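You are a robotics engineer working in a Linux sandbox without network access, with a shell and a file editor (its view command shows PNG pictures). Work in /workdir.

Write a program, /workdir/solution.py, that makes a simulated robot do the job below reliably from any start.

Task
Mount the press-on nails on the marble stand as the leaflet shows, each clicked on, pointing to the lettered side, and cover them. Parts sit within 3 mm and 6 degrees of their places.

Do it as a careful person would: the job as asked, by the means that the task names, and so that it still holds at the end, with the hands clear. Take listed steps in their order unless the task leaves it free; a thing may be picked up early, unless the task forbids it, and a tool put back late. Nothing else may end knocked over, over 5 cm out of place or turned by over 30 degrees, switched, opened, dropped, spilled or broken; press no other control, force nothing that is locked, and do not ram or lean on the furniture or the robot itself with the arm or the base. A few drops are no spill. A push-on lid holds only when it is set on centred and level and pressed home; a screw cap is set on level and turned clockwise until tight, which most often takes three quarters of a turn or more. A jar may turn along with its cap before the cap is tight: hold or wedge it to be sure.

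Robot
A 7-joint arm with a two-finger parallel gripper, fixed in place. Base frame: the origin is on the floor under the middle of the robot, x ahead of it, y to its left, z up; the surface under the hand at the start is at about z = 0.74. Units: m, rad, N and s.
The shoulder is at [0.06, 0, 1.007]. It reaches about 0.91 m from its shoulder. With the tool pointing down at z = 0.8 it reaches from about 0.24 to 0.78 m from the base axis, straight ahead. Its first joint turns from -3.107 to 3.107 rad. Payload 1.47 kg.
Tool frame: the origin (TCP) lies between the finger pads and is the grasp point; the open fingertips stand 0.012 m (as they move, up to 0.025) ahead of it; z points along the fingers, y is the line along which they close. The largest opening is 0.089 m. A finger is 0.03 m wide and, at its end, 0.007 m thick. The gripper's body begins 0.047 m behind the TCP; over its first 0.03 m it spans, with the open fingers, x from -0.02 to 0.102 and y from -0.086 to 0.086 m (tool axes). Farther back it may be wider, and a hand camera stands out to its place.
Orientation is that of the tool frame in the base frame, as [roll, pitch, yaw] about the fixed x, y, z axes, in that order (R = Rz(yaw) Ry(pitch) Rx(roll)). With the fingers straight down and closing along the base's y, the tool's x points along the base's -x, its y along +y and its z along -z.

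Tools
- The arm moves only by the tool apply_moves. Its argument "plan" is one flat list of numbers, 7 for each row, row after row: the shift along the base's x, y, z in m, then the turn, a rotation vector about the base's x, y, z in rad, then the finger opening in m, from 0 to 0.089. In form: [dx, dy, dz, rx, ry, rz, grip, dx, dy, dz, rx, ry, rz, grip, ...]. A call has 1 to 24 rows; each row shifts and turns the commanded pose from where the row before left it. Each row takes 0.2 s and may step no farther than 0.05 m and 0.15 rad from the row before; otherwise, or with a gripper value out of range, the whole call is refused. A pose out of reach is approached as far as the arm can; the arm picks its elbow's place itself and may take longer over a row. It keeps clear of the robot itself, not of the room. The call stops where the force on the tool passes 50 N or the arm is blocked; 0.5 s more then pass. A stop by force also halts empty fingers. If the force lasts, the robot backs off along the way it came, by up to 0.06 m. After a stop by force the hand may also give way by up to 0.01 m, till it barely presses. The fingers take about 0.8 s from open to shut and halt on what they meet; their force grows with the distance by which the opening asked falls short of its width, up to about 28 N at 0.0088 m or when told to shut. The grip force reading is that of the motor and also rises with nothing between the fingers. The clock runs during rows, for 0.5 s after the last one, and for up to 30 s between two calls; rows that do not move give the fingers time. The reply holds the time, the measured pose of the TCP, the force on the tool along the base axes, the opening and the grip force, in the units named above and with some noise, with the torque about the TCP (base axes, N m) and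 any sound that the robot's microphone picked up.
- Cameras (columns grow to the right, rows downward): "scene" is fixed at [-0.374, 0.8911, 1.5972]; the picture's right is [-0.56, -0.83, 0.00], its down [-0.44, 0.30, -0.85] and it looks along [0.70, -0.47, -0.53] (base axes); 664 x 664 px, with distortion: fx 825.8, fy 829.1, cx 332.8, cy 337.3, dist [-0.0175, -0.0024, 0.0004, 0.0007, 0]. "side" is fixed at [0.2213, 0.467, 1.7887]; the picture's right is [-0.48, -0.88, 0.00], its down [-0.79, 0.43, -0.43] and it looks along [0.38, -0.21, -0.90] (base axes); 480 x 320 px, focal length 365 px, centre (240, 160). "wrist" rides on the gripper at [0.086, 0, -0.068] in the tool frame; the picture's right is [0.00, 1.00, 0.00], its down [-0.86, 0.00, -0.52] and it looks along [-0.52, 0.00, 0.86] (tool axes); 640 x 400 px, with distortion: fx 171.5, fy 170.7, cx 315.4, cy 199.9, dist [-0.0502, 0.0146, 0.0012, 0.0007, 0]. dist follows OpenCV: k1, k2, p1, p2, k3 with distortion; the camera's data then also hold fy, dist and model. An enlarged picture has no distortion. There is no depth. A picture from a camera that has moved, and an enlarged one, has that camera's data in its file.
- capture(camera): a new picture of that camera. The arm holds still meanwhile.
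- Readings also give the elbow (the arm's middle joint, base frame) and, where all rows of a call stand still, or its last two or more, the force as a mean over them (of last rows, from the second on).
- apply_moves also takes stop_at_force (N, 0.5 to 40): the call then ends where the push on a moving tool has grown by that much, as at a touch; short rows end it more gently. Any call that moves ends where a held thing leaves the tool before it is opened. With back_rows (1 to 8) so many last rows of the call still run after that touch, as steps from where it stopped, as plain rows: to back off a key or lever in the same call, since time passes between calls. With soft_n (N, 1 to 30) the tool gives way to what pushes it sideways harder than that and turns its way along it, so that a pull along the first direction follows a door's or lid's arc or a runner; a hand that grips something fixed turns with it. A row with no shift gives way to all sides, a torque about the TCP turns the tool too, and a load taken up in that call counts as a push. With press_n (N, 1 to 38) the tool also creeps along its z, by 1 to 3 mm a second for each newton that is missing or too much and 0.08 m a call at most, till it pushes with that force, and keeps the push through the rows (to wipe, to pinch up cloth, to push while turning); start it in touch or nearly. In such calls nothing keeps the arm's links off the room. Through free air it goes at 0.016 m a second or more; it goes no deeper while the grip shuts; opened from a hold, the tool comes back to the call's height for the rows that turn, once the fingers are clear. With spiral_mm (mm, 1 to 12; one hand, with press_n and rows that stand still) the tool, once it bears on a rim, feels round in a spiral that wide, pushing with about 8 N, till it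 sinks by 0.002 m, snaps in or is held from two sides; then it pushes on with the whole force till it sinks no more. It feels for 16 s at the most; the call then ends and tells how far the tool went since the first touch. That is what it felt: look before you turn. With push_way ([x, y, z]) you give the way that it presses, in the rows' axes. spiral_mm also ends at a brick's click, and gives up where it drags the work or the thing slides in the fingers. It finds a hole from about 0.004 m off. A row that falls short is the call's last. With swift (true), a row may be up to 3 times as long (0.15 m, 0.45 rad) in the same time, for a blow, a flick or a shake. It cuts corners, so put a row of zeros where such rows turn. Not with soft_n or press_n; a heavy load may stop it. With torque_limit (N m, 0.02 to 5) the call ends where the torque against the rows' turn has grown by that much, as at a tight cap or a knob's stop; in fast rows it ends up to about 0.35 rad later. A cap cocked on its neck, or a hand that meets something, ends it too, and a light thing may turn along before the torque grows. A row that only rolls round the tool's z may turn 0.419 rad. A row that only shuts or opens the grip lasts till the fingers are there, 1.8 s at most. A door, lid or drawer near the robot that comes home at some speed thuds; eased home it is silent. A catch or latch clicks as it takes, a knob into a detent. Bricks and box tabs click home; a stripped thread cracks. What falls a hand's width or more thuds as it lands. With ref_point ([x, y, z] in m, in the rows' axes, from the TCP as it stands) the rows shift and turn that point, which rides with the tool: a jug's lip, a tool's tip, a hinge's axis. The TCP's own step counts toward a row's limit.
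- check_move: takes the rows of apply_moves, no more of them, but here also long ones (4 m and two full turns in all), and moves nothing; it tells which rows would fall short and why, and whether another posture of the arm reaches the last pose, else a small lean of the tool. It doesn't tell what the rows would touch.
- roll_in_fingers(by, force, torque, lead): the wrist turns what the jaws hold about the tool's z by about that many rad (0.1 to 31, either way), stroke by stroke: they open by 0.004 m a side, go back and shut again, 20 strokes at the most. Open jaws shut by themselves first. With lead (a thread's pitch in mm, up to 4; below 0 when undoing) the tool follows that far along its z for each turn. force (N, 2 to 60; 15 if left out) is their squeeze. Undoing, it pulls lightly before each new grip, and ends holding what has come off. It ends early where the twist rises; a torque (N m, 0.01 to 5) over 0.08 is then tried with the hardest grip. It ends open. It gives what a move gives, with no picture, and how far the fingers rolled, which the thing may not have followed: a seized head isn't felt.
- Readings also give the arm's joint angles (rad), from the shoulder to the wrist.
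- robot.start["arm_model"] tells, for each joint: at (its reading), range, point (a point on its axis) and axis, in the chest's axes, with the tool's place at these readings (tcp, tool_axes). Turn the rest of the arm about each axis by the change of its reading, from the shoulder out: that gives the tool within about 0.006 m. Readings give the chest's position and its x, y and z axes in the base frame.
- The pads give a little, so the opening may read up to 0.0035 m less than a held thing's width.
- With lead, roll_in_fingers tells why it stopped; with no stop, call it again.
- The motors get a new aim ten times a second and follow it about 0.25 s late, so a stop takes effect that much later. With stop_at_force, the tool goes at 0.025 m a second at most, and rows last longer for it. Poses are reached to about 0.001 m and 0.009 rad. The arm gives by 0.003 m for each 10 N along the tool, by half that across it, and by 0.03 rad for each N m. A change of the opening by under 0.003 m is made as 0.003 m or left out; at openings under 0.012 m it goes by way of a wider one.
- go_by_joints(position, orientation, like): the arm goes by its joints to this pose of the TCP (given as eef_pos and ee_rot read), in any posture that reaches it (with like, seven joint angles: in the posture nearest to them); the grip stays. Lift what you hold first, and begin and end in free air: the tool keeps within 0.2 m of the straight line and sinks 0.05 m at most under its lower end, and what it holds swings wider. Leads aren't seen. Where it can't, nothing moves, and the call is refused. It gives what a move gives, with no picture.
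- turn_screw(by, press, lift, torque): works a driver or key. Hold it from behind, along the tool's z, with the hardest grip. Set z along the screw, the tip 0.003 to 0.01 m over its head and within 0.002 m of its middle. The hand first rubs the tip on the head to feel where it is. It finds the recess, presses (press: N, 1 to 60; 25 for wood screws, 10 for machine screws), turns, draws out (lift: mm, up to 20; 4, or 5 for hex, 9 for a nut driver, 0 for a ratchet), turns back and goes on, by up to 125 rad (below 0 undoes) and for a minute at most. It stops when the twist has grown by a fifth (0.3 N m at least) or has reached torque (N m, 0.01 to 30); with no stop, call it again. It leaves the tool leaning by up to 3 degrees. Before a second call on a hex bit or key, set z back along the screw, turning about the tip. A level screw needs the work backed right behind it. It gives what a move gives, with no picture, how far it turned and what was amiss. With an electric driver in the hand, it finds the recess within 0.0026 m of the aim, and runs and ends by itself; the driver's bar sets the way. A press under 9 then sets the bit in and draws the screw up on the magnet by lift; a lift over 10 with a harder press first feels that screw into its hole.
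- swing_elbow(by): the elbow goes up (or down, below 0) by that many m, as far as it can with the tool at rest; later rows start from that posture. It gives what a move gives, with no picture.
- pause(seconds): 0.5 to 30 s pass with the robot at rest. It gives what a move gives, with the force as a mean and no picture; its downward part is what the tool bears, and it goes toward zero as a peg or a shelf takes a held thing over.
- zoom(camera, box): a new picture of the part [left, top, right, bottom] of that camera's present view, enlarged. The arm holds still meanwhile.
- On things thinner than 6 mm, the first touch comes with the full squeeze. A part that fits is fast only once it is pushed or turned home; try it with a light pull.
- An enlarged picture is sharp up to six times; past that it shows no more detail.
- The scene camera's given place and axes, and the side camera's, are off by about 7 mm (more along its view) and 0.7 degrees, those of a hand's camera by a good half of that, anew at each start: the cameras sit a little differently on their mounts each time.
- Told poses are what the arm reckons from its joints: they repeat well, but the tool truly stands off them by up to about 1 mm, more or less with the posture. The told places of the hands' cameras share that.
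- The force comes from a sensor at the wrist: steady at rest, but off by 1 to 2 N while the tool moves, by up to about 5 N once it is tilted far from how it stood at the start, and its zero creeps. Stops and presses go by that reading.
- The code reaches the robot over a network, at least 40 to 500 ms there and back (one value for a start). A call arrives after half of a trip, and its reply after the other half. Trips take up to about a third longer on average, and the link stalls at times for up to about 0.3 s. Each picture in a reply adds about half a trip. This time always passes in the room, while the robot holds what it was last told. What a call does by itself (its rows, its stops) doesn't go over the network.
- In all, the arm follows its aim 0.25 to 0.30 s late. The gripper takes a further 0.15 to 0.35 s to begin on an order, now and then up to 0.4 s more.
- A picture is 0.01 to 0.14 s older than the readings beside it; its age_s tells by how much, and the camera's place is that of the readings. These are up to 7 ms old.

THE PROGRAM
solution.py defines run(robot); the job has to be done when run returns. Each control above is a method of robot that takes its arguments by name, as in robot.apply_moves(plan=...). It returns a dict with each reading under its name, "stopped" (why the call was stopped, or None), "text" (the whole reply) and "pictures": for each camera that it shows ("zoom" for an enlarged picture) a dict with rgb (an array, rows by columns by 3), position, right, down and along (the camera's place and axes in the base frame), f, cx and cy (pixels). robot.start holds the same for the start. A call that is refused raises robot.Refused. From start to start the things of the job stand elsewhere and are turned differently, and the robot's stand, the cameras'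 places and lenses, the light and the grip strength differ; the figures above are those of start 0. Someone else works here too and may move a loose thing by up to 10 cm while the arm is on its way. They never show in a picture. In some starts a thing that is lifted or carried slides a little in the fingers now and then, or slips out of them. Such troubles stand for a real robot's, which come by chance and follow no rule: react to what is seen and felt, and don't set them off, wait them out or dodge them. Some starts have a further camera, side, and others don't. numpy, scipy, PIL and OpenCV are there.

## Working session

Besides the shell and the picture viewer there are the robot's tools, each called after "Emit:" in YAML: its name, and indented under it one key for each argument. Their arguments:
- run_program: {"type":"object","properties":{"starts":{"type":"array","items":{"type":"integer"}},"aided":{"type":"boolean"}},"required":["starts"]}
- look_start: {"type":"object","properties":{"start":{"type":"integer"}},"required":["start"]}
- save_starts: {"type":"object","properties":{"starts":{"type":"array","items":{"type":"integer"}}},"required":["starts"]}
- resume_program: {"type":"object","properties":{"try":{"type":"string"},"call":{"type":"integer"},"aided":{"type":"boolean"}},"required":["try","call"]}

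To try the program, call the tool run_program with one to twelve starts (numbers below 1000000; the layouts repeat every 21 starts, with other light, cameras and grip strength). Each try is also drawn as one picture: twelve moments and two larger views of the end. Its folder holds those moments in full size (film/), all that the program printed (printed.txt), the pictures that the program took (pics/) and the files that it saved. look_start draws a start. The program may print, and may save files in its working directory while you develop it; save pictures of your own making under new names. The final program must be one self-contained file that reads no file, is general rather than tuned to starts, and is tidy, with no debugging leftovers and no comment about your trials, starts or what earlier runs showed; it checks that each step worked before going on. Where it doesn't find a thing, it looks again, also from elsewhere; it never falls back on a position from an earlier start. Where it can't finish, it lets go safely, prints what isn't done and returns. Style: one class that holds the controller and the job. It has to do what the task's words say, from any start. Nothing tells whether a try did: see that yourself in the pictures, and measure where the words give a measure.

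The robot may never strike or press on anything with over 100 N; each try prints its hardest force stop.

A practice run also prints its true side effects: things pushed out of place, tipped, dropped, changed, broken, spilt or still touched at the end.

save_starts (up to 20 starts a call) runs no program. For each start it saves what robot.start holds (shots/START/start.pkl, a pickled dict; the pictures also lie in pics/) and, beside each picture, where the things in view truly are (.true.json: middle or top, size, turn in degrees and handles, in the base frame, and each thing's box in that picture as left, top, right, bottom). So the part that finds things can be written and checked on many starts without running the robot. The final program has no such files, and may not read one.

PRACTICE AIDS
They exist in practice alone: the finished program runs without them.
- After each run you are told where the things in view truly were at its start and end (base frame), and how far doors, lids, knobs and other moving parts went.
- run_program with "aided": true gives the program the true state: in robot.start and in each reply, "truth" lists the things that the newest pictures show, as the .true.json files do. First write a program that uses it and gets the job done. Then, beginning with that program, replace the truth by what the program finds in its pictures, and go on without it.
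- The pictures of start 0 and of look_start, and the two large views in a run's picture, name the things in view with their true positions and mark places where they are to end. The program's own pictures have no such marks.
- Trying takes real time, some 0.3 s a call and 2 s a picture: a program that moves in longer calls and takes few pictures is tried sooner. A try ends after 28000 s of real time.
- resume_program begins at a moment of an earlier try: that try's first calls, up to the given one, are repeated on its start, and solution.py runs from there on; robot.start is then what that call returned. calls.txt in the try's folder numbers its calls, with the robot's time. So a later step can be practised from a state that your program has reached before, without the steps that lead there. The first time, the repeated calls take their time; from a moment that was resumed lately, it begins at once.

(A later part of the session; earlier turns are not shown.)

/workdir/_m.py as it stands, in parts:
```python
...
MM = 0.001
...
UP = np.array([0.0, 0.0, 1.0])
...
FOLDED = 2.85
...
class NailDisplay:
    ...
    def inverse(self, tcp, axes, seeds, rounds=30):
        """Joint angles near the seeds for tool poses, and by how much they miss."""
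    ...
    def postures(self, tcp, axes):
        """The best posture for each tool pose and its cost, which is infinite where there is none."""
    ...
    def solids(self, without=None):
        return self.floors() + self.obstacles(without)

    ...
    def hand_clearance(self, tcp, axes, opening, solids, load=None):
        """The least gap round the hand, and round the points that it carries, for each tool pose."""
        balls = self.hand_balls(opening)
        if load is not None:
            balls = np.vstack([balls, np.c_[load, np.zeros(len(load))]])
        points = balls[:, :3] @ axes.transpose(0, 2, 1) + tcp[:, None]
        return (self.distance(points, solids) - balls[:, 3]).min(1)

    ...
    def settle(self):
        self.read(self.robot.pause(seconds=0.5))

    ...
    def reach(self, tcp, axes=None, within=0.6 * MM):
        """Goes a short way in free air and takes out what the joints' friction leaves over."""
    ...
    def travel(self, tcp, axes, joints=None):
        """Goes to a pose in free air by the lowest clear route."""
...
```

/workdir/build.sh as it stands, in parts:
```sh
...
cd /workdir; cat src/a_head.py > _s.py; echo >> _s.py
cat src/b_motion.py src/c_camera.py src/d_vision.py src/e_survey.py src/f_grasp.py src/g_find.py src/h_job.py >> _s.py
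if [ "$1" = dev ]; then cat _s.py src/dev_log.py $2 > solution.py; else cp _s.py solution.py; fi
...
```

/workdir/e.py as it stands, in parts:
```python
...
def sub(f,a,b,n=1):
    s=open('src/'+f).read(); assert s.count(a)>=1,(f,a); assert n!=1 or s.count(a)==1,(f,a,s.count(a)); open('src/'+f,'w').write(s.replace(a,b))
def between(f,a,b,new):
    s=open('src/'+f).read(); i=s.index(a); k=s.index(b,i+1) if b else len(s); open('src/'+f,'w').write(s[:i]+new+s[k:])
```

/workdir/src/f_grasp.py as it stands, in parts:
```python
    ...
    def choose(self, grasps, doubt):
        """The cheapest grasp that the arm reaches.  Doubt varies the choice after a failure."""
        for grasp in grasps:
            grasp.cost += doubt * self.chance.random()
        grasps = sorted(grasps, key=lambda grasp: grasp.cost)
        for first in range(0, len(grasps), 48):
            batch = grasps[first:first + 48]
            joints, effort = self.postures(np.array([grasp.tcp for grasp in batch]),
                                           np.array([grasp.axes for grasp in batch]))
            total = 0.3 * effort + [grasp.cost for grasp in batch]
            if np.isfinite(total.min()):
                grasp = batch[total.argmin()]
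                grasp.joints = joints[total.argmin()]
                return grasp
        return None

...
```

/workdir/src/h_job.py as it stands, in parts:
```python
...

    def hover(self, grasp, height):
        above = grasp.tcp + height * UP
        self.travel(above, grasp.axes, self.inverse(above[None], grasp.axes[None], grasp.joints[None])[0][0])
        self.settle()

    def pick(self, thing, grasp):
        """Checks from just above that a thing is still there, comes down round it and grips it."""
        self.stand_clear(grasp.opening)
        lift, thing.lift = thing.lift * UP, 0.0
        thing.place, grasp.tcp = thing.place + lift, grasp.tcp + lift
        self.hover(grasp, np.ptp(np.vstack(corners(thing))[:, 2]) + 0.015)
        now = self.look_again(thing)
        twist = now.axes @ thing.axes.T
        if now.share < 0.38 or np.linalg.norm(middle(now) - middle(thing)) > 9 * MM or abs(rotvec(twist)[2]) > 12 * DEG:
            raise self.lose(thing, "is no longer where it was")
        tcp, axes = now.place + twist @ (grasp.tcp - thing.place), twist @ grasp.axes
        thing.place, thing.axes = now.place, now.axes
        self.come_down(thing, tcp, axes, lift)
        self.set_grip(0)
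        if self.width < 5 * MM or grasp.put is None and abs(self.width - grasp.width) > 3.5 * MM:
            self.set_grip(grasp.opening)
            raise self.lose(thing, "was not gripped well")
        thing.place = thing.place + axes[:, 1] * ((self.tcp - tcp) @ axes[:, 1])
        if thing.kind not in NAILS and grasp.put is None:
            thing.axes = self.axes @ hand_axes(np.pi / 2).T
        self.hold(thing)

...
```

```bash
cd /workdir && cat src/d_vision.py; cat e.py lg.sh sb.sh z2.py z3.py
```

```text
    # ---- Colours

    def set_balance(self, views):
        """Takes the pale green table top as the reference for colour and brightness."""
        pixels = np.vstack([view.rgb[::6, ::6].reshape(-1, 3) for view in views]) + 1
        tint = np.log(pixels[:, [0, 2]] / pixels[:, 1:2])
        greenish = (tint.sum(1) < -0.06) & (tint[:, 0] < 0.05) & (tint[:, 1] < 0.1)
        table = pixels[np.linalg.norm(tint - np.median(tint[greenish], 0), axis=1) < 0.04]
        self.balance = (TABLE_TINT / np.median(table / table[:, 1:2], 0)).astype(np.float32)
        self.dim = 0.5 * np.median(table[:, 1])

    def classes(self, view):
        """The colour class of each pixel."""
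        if view.classes is None:
            rgb = cv2.GaussianBlur(view.rgb * self.balance, (0, 0), 1.0)
            tone = np.log(rgb + 8)
            red, blue = (np.clip(100 * (tone[..., i] - tone[..., 1]) + 128.5, 0, 255).astype(np.uint8) for i in (0, 2))
            view.classes = NEAREST_COLOUR[red, blue]
            view.classes[(view.classes == CLASS["white"]) & (rgb[..., 1] < self.dim)] = CLASS["dark"]
        return view.classes

    def coloured(self, view, colours):
        return np.isin(self.classes(view), [CLASS[name] for name in colours])

    def silhouette(self, view, pieces):
        mask = np.zeros(view.rgb.shape[:2], np.uint8)
        place, axes = self.eye(view)
        for piece in pieces:
            depth = (piece - place) @ axes[:, 2] - 0.03
            front, back = piece[depth > 0, None], piece[None, depth <= 0]
            share = depth[depth > 0, None] / (depth[depth > 0, None] - depth[None, depth <= 0])
            if len(front):
                paint(mask, self.project(view, np.vstack([front[:, 0], *(front + (back - front) * share[..., None])])))
        return mask

    @staticmethod
    def fingers(view):
        half, tip = view.opening / 2 / MM, fingertip(view.opening) / MM
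        shape = np.array([(x, half + y, tip + z) for x in (-16, 16)
                          for y, z in ((0, 1), (9, 1), (0, -40), (24, -40), (52, -70))]) * MM
        return [(shape * (1, side, 1)) @ view.tool.T + view.tcp for side in (-1, 1)]

    def sightings(self, view):
        """Patches that have the colour and the size of a part and do not belong to a known thing.

        The knob of a cover that has fallen may be lower, and in front of the leaflet.
        """
        place, axes = self.eye(view)
        centre = self.ground_point(view, np.array(view.rgb.shape[1::-1]) / 2, self.table)
        scale = view.f * MM / ((centre - place) @ axes[:, 2])
        taken, leaflet = (cv2.dilate(self.silhouette(view, [piece for thing in things for piece in corners(thing)]),
                                     disc(3 * scale)) for things in (self.things(), [self.leaflet]))
        taken |= self.silhouette(view, self.fingers(view))
        found = []
        for kind, (colours, thin, least, most, height) in LOOKS.items():
            mask = (self.coloured(view, colours) & (taken == 0)).astype(np.uint8)
            if kind == "cover" and self.failures["cover"]:
                height = 50
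            else:
                mask[leaflet > 0] = 0
            if kind == "white":
                mask[cv2.dilate(self.pale_ground(view), disc(6 * scale)) > 0] = 0
            mask = cv2.morphologyEx(cv2.morphologyEx(mask, cv2.MORPH_OPEN, disc(thin * scale)),
                                    cv2.MORPH_CLOSE, disc(5 * scale))
            _, _, stats, centres = cv2.connectedComponentsWithStats(mask)
            for area, pixel in zip(stats[1:, cv2.CC_STAT_AREA], centres[1:]):
                point = self.ground_point(view, pixel, self.table + height * MM)
                area = area * ((point - place) @ axes[:, 2] / view.f / MM) ** 2
                fringe = kind in NAILS and any(other.kind in NAILS and other.kind != kind and other.area > 0.1 * area
                                               and np.linalg.norm(other.place - point) < 0.018 for other in found)
                if least < area < most and not fringe and self.on_table(point) > 0.012 \
                        and self.distance(point, self.scenery()) > -0.005:
                    found.append(Record(kind=kind, place=point, eye=place, ray=unit(point - place), area=area))
        return found

    def pale_ground(self, view):
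        """Where the marble or a glare on the cover could be taken for something white."""
        stand = self.stand
        mask = self.silhouette(view, corners(stand, [cuboid(*MARBLE), cuboid(*PLATE)]))
        mask[self.silhouette(view, corners(stand, [cuboid(*PLATE[:2], PLATE[3], PLATE[3])])) > 0] = 0
        mask |= self.silhouette(view, corners(stand, [SHAPES["hole"][0] + (i * HOLE_PITCH, 0, 0) for i in range(-2, 3)]))
        if self.cover:
            mask |= self.silhouette(view, corners(self.cover, [cuboid(*COVER[:2], COVER[3], COVER[3])]))
        return mask

    def on_table(self, point):
        """How far inside the table's edge a point lies."""
        return cv2.pointPolygonTest(self.table_top, (float(point[0]), float(point[1])), True)

    # ---- Outlines

    def outline(self, view, thing):
        """Points on a thing's outline in a picture, their pixels and the outline's normals there."""
        place, axes = self.eye(view)
        hulls = []
        for piece in corners(thing):
            pixels = self.project(view, piece)
            order = cv2.convexHull(pixels.astype(np.float32), returnPoints=False)[:, 0]
            sides = np.roll(pixels[order], -1, 0) - pixels[order]
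            hulls.append((piece[order], pixels[order], sides, unit(sides[:, ::-1] * (1, -1))))
        towards = thing.axes[:, 2] * np.sign((place - thing.place) @ thing.axes[:, 2])
        found = []
        for points, pixels, sides, normals in hulls:
            lengths = np.linalg.norm(sides, axis=1)
            marks = np.r_[0, np.cumsum(lengths)]
            along = np.arange(1.5, marks[-1], 3)
            i = np.searchsorted(marks, along) - 1
            j, share, depth = (i + 1) % len(points), (along - marks[i]) / lengths[i], (points - place) @ axes[:, 2]
            spots = pixels[i] + sides[i] * share[:, None]
            share = share * depth[i] / (share * depth[i] + (1 - share) * depth[j])
            points = points[i] + (points[j] - points[i]) * share[:, None]
            free = np.ones(len(i), bool)
            for piece, (_, others, _, outward) in zip(corners(thing), hulls):
                outside = ((spots + 2 * normals[i]) @ outward.T - (others * outward).sum(1)).max(1) > 0
                free &= outside | (points @ towards > (piece @ towards).max() + 2.5 * MM)
            found.append(np.c_[points, spots, normals[i]][free])
        found = np.vstack(found)
        found = found[((found[:, 3:5] > 8) & (found[:, 3:5] < np.array(view.rgb.shape[1::-1]) - 8)).all(1)]
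        at = found[:, 4].astype(int), found[:, 3].astype(int)
        beside = np.abs((found[:, :3] - view.tcp) @ view.tool[:, 1]) > view.opening / 2 + MM
        hidden = (self.silhouette(view, self.fingers(view))[at] > 0) & beside & (thing.kind != "fingertips")
        if self.held and self.held.kind != thing.kind:
            hidden |= cv2.dilate(self.silhouette(view, corners(self.held)), disc(9))[at] > 0
        return np.split(found[~hidden], [3, 5], 1)

    @staticmethod
    def edges(view, pixels, normals, reach, faintest):
        """How far along each normal the best edge lies, and whether there is one."""
        steps = np.arange(-reach, reach + 1)
        path = (pixels[:, None] + steps[:, None] * normals[:, None]).astype(np.float32)
        slope = np.gradient(cv2.remap(view.soft, path[..., 0], path[..., 1], cv2.INTER_LINEAR,
                                      borderMode=cv2.BORDER_REPLICATE), axis=1)
        grey = slope.mean(2, keepdims=True)
        strength = np.sqrt((grey ** 2).sum(2) + 6 * ((slope - grey) ** 2).sum(2))
        best = (strength * np.exp(-0.5 * (steps / (0.8 * reach)) ** 2))[:, 1:-1].argmax(1) + 1
        before, peak, after = (strength[np.arange(len(best)), best + k] for k in (-1, 0, 1))
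        fine = np.clip(0.5 * (before - after) / np.minimum(before - 2 * peak + after, -1e-6), -1, 1)
        return steps[best] + fine, (peak > faintest) & (peak >= np.maximum(before, after))

    def fit(self, thing, views, play, reaches=(12, 8, 5, 4), frame=np.eye(3), calibrate=False, faintest=0.08):
        """Moves a thing till its outline lies on edges; returns the share of the outline that does.

        play is how far it may be off: three shifts in mm and three turns in degrees, along the frame's axes.
        To calibrate is to correct the camera's mount too, while the slack given to a picture is taken up as far as
        it can be.  A picture with an anchor shows that part of the hand instead, and only tells of the mount.
        """
        play, gone = np.r_[np.multiply(play[:3], MM), np.multiply(play[3:], DEG)], np.zeros(6)
        if calibrate:
            play = np.concatenate([play, np.repeat([4 * MM, DEG], 3)] + [SLACK * view.slack.any() for view in views])
            gone = np.concatenate([gone, gone] + [view.slack / SLACK for view in views])
        for reach in reaches:
            rows, misses, total = [np.zeros((0, len(play)))], [np.zeros(0)], 0
            for i, view in enumerate(views):
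                points, pixels, normals = self.outline(view, view.anchor or thing)
                if len(points):
                    offsets, seen = self.edges(view, pixels, normals, reach, faintest)
                    place, axes = self.eye(view)
                    pull = np.c_[normals * view.f, -((pixels - view.centre) * normals).sum(1)] @ axes.T
                    pull /= ((points - place) @ axes[:, 2])[:, None]
                    row = np.c_[pull @ frame, np.cross(points - thing.place, pull) @ frame] * (view.anchor is None)
                    if calibrate:
                        camera = np.c_[-pull @ view.axes, -np.cross(points - place, pull) @ axes]
                        row = np.c_[row, camera, np.kron(np.eye(len(views))[i], camera)]
                    rows.append(row[seen] * play)
                    misses.append(offsets[seen])
                    total += len(points)
            rows, misses, step = np.vstack(rows), np.concatenate(misses), np.zeros(len(play))
            for softness in (reach / 2, reach / 3, reach / 4, reach / 5):
                weights = 0.15 / (1 + ((misses - rows @ step) / softness) ** 2)
                step = np.linalg.solve(rows.T @ (rows * weights[:, None]) + np.eye(len(play)),
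                                       rows.T @ (weights * misses) - gone)
            gone += step
            change = (step * play).reshape(-1, 6)
            thing.place = thing.place + frame @ change[0, :3]
            thing.axes = turn(frame @ change[0, 3:]) @ thing.axes
            if calibrate:
                self.mount_error = self.mount_error + change[1]
                for view, slack in zip(views, change[2:]):
                    view.slack = view.slack + slack
        return (np.abs(misses - rows @ step) < 1.5).sum() / max(total, 40)

    def refit(self, thing, view, play, frame, span=2):
        """The best of several fits that begin to each side of a thing's known pose, at steps of span mm."""
        starts = [way for way in product(range(-2, 3), repeat=2) if 0 in way or span > 2]
        guesses = [pose(thing.kind, thing.place + frame[:, :2] @ start * span * MM, thing.axes) for start in starts]
        for guess in guesses:
            guess.share = self.fit(guess, [view], play, (12, 8, 6, 5, 4), frame)
        return max(guesses, key=lambda guess: guess.share - 0.03 * np.linalg.norm(guess.place - thing.place) / span / MM)

    def likeness(self, view, thing, evidence):
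        """A map of how well a thing's colours match a picture, by the pixel at which its middle is set."""
        shrink, masks = evidence
        half = 40
        origin = self.project(view, middle(thing))
        stencil = np.zeros((2 * half + 1, 2 * half + 1, 2), np.float32)
        socket = (0, 1) if thing.kind in NAILS and thing.kind != "white" else (2, 0)
        layers = [((self.project(view, piece) - origin) * shrink + half, socket if i else (2, 0))
                  for i, piece in enumerate(corners(thing))]
        for pixels, value in layers[::-1 if (self.eye(view)[0] - thing.place) @ thing.axes[:, 2] > 0 else 1]:
            paint(stencil, pixels, value)
        return cv2.matchTemplate(cv2.copyMakeBorder(masks, *[half] * 4, cv2.BORDER_CONSTANT), stencil, cv2.TM_CCORR)

    def recognise(self, kind, near, views, known=(), attitude=None, rests=RESTS):
        """The pose of a thing that pictures show near a point, with the share of its outline that they bear out.

        Where its attitude is given, so is its height, and one picture is enough.
        """
        if attitude is None:
            attitudes = [Rotation.from_euler("xyz", (roll, pitch, yaw), degrees=True).as_matrix()
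                         for roll, pitch in rests[kind]
                         for yaw in (range(0, 360, 15) if kind in NAILS or roll else (0,))]
            grid, play = np.mgrid[-18:19:1.5, -18:19:1.5, -24:25:2], (6, 6, 6, 20, 20, 20)
        else:
            attitudes, grid, play = [attitude], np.mgrid[-12:13:0.75, -12:13:0.75, :1], (6, 6, 0, 0, 0, 10)
        grid = grid.reshape(3, -1).T * MM + near
        windows, guides = [], []
        for view in views:
            place, axes = self.eye(view)
            shrink = 1.5 / MM * ((near - place) @ axes[:, 2]) / view.f
            corner = self.project(view, near) * shrink - 72
            white = self.coloured(view, ["white"])
            white |= self.coloured(view, ["dark"]) & (
                cv2.morphologyEx(white.astype(np.uint8), cv2.MORPH_CLOSE, disc(6 / shrink)) > 0)
            masks = np.dstack([white if kind == "white" else self.coloured(view, LOOKS[kind][0]), white])
            masks[self.silhouette(view, [piece for thing in known for piece in corners(thing)]) > 0] = False
            pale = cv2.dilate(self.pale_ground(view), disc(1 / shrink)) > 0
            vague = masks & np.dstack([pale & (kind == "white"), pale])
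            masks &= ~vague
            guide = masks[..., 0] | (masks[..., 1] & (kind in NAILS))
            guide = cv2.morphologyEx(guide.astype(np.float32), cv2.MORPH_CLOSE, disc(2 / shrink))
            guides.append(Record(**{**vars(view), "soft": np.dstack([cv2.GaussianBlur(3 * guide, (0, 0), 2)] * 3)}))
            masks = cv2.warpAffine((masks + 0.45 * vague - 0.4).astype(np.float32), np.c_[np.eye(2) * shrink, -corner],
                                   (144, 144))
            windows.append((view, (shrink, masks), corner))

        def scores(thing, points):
            total = 0
            for view, evidence, corner in windows:
                at = np.clip(self.project(view, points) * evidence[0] - corner + 0.5, 0, 143).astype(int)
                total = total + self.likeness(view, thing, evidence)[at[:, 1], at[:, 0]]
            return total

        def sunk(thing):
            return (self.table - np.vstack(corners(thing))[:, 2].min()) / MM - 3

        guesses = []
        for axes in attitudes:
            guess = pose(kind, near, axes)
            guess.place += near - middle(guess)
            found = scores(guess, grid) - 50 * np.maximum(0, sunk(guess) + (near[2] - grid[:, 2]) / MM)
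            guess.place, guess.score = guess.place + grid[found.argmax()] - near, found.max()
            guesses.append(guess)
        guesses.sort(key=lambda guess: -guess.score)
        rests = {tuple(guess.axes[2].round(2)): guess for guess in guesses[::-1]}.values() if kind == "white" else ()
        guesses = [pose(kind, guess.place, guess.axes) for guess in dict.fromkeys([*guesses[:5], *rests]) for _ in range(2)]
        for rank, guess in enumerate(guesses):
            if rank % 2 == 0:
                self.fit(guess, guides, play, (24, 16, 10))
            guess.share = self.fit(guess, views, play, (14, 10, 8, 6, 5, 4)[2 - 2 * (rank % 2):])
            guess.share -= 0.06 * max(0, sunk(guess))
            guess.score = scores(guess, middle(guess)[None])[0]
        most = max(1.0, *(guess.score for guess in guesses))
        return max(guesses, key=lambda guess: guess.share + guess.score / most)

    def face_cover(self, cover, span, play=1.5):
        """Turns the clear cover about its knob and shifts it till its faint edges match a new picture.

        It may be off by span degrees and play mm.  Returns how well the edges match.
        """
        view = self.picture(middle(cover) - 0.045 * cover.axes[2, 2] * UP, 0.095)
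        shade = cv2.GaussianBlur(np.log(view.rgb.mean(2) + 5), (0, 0), 1.2)
        slopes = np.dstack([cv2.Sobel(shade, -1, 1, 0), cv2.Sobel(shade, -1, 0, 1)]) / 8
        slopes[self.silhouette(view, self.fingers(view)) > 0] = 0
        upward, across = (2, 1) if tilt(cover) < 45 * DEG else (1, 2)
        for yaws, shifts, way in ((np.arange(-span, span, 0.5), np.arange(-play, play + 1, 1.5), across),
                                  ([0], np.arange(1.5 - play, play - 1, 0.5), 0),
                                  (np.arange(-10, 11) / 10, np.arange(-8, 9) / 5, across)):
            yaw, shift = np.array(list(product(yaws, shifts))).T
            axes = turn(np.outer(yaw * DEG, cover.axes[:, upward])) @ cover.axes
            places = (middle(cover) - axes @ cover.axes.T @ (middle(cover) - cover.place)
                      + axes[:, :, way] * shift[:, None] * MM)
            pixels = self.project(view, COVER_WIRES.reshape(-1, 3) @ axes.transpose(0, 2, 1) + places[:, None])
            slope = cv2.remap(slopes, pixels.astype(np.float32), None, cv2.INTER_LINEAR).reshape(len(axes), -1, 10, 2)
            normal = unit((pixels[:, 9::10] - pixels[:, ::10])[..., ::-1] * (1, -1))
            strength = np.linalg.norm(slope, axis=-1).mean(2)
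            agreement = (slope.mean(2) * normal).sum(-1) / (strength + 0.002)
            score = ((agreement ** 2 - 0.15) * (strength > 0) / (1 + (strength / 0.05) ** 2)).mean(1)
            cover.place, cover.axes = places[score.argmax()], axes[score.argmax()]
        return 4 * score.max()
import re
def sub(f,a,b,n=1):
    s=open('src/'+f).read(); assert s.count(a)>=1,(f,a); assert n!=1 or s.count(a)==1,(f,a,s.count(a)); open('src/'+f,'w').write(s.replace(a,b))
def between(f,a,b,new):
    s=open('src/'+f).read(); i=s.index(a); k=s.index(b,i+1) if b else len(s); open('src/'+f,'w').write(s[:i]+new+s[k:])
#!/bin/sh
# lg.sh dir pattern before after [nth]
f=runs/$1/log.txt; n=$(grep -n "$2" $f | sed -n "${5:-1}p" | cut -d: -f1); a=$((n-$3)); [ $a -lt 1 ] && a=1
sed -n "${a},$((n+$4))p" $f | sed -E 's/: the force on the tool changed[^[]*/ /; s/: the force on the tool ch/ /; s/  +/ /g; s/\[ /[/g' | cut -c1-170
#!/bin/sh
# sb.sh RUN [before]: context of the first line of each setback
for f in runs/$1*/log.txt; do echo "== $f"; awk -v B=${2:-3} '{h[NR]=$0} / pick /{p=$0} /SETBACK/{ if (NR>last+1) { if (p!=lp) print p; lp=p; for(i=NR-B;i<=NR;i++) if (h[i]!=p) print h[i]; print ""}; last=NR}' $f | sed -E 's/: the force on the too//; s/  +/ /g; s/\[ /[/g' | cut -c1-165; done
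import re,sys,glob
for f in sorted(glob.glob('runs/'+sys.argv[1]+'*/log.txt')):
    L=open(f).read().split('\n')
    for i,l in enumerate(L):
        if ' ! ' in l and 'force on' in l:
            k=i
            while ' ! ' in L[k]: k+=1
            if 'feel_down' not in L[k]:
                print(f[5:-8],i); print('\n'.join('   '+re.sub(r' +',' ',x)[:150] for x in L[i-2:k+1]))
from dbg import *
j,v=load('020_start12',211)
t=pose('white',np.array([520.8,46.1,745.5])*MM,Rotation.from_euler('xyz',[-35.3,-54.6,131.2],degrees=True).as_matrix())
j.parts.append(t); j.haze=0
print(j.stand.place, t.axes)
for name in ('square_pinches','skew_pinches'):
    P=getattr(j,name)(t)
    for p in P:
        g=j.turning_grasps(t,[p])
        print(name,(t.axes@p.line).round(2),'w%.1f'%(p.width*1e3),(t.place+t.axes@p.centre)*1e3,'cost %.1f'%p.cost,len(g),min([x.cost for x in g],default=0))
print()
old=j.clear_grasps
def cg(thing,group):
    r=old(thing,group)
    if group:
        tcp,axes=np.array([g.tcp for g in group]),np.array([g.axes for g in group])
        low=j.hand_clearance(tcp,axes,group[0].width,j.floors())
        print('  group',len(group),'floor ok',(low>SKIN+.6*MM).sum(),'best %.1f'%(low.max()*1e3),'clear',len(r))
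    else: print('  empty')
    return r
j.clear_grasps=cg
for p in j.skew_pinches(t):
    print((t.axes@p.line).round(2),(t.axes@p.skew*1e3).round(1)); j.turning_grasps(t,[p])
```

```bash
cd /workdir && cp -r src src_v5 && python3 - <<'E'
from e import *
between('h_job.py','    def hover(self, grasp, height):','    def pick(self','''    def hover(self, grasp, height):
        """Comes to a height over a grasp, and feels its way where the hand has little room."""
        spots = grasp.tcp + (height + np.arange(0, 0.1, 0.01))[:, None] * UP
        gap = self.hand_clearance(spots, np.array([grasp.axes] * len(spots)), self.grip, self.solids())
        above = spots[np.minimum(gap, 0.011).argmax()]
        self.travel(above, grasp.axes, self.inverse(above[None], grasp.axes[None], grasp.joints[None])[0][0])
        self.settle()
        if above[2] > spots[0, 2]:
            self.reach(spots[0], grasp.axes, 2 * MM)

''')
sub('f_grasp.py','''            joints, effort = self.postures(np.array([grasp.tcp for grasp in batch]),
                                           np.array([grasp.axes for grasp in batch]))
            total = 0.3 * effort + [grasp.cost for grasp in batch]
''','''            tcp, axes = np.array([grasp.tcp for grasp in batch]), np.array([grasp.axes for grasp in batch])
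            joints, effort = self.postures(tcp, axes)
            lifted, miss = self.inverse(tcp + 0.06 * UP, axes, joints, 10)
            effort[(miss > MM) | (lifted[:, 3] > FOLDED)] = np.inf
            total = 0.3 * effort + [grasp.cost for grasp in batch]
''')
E
./build.sh dev
```

```text
1880 solution.py
```

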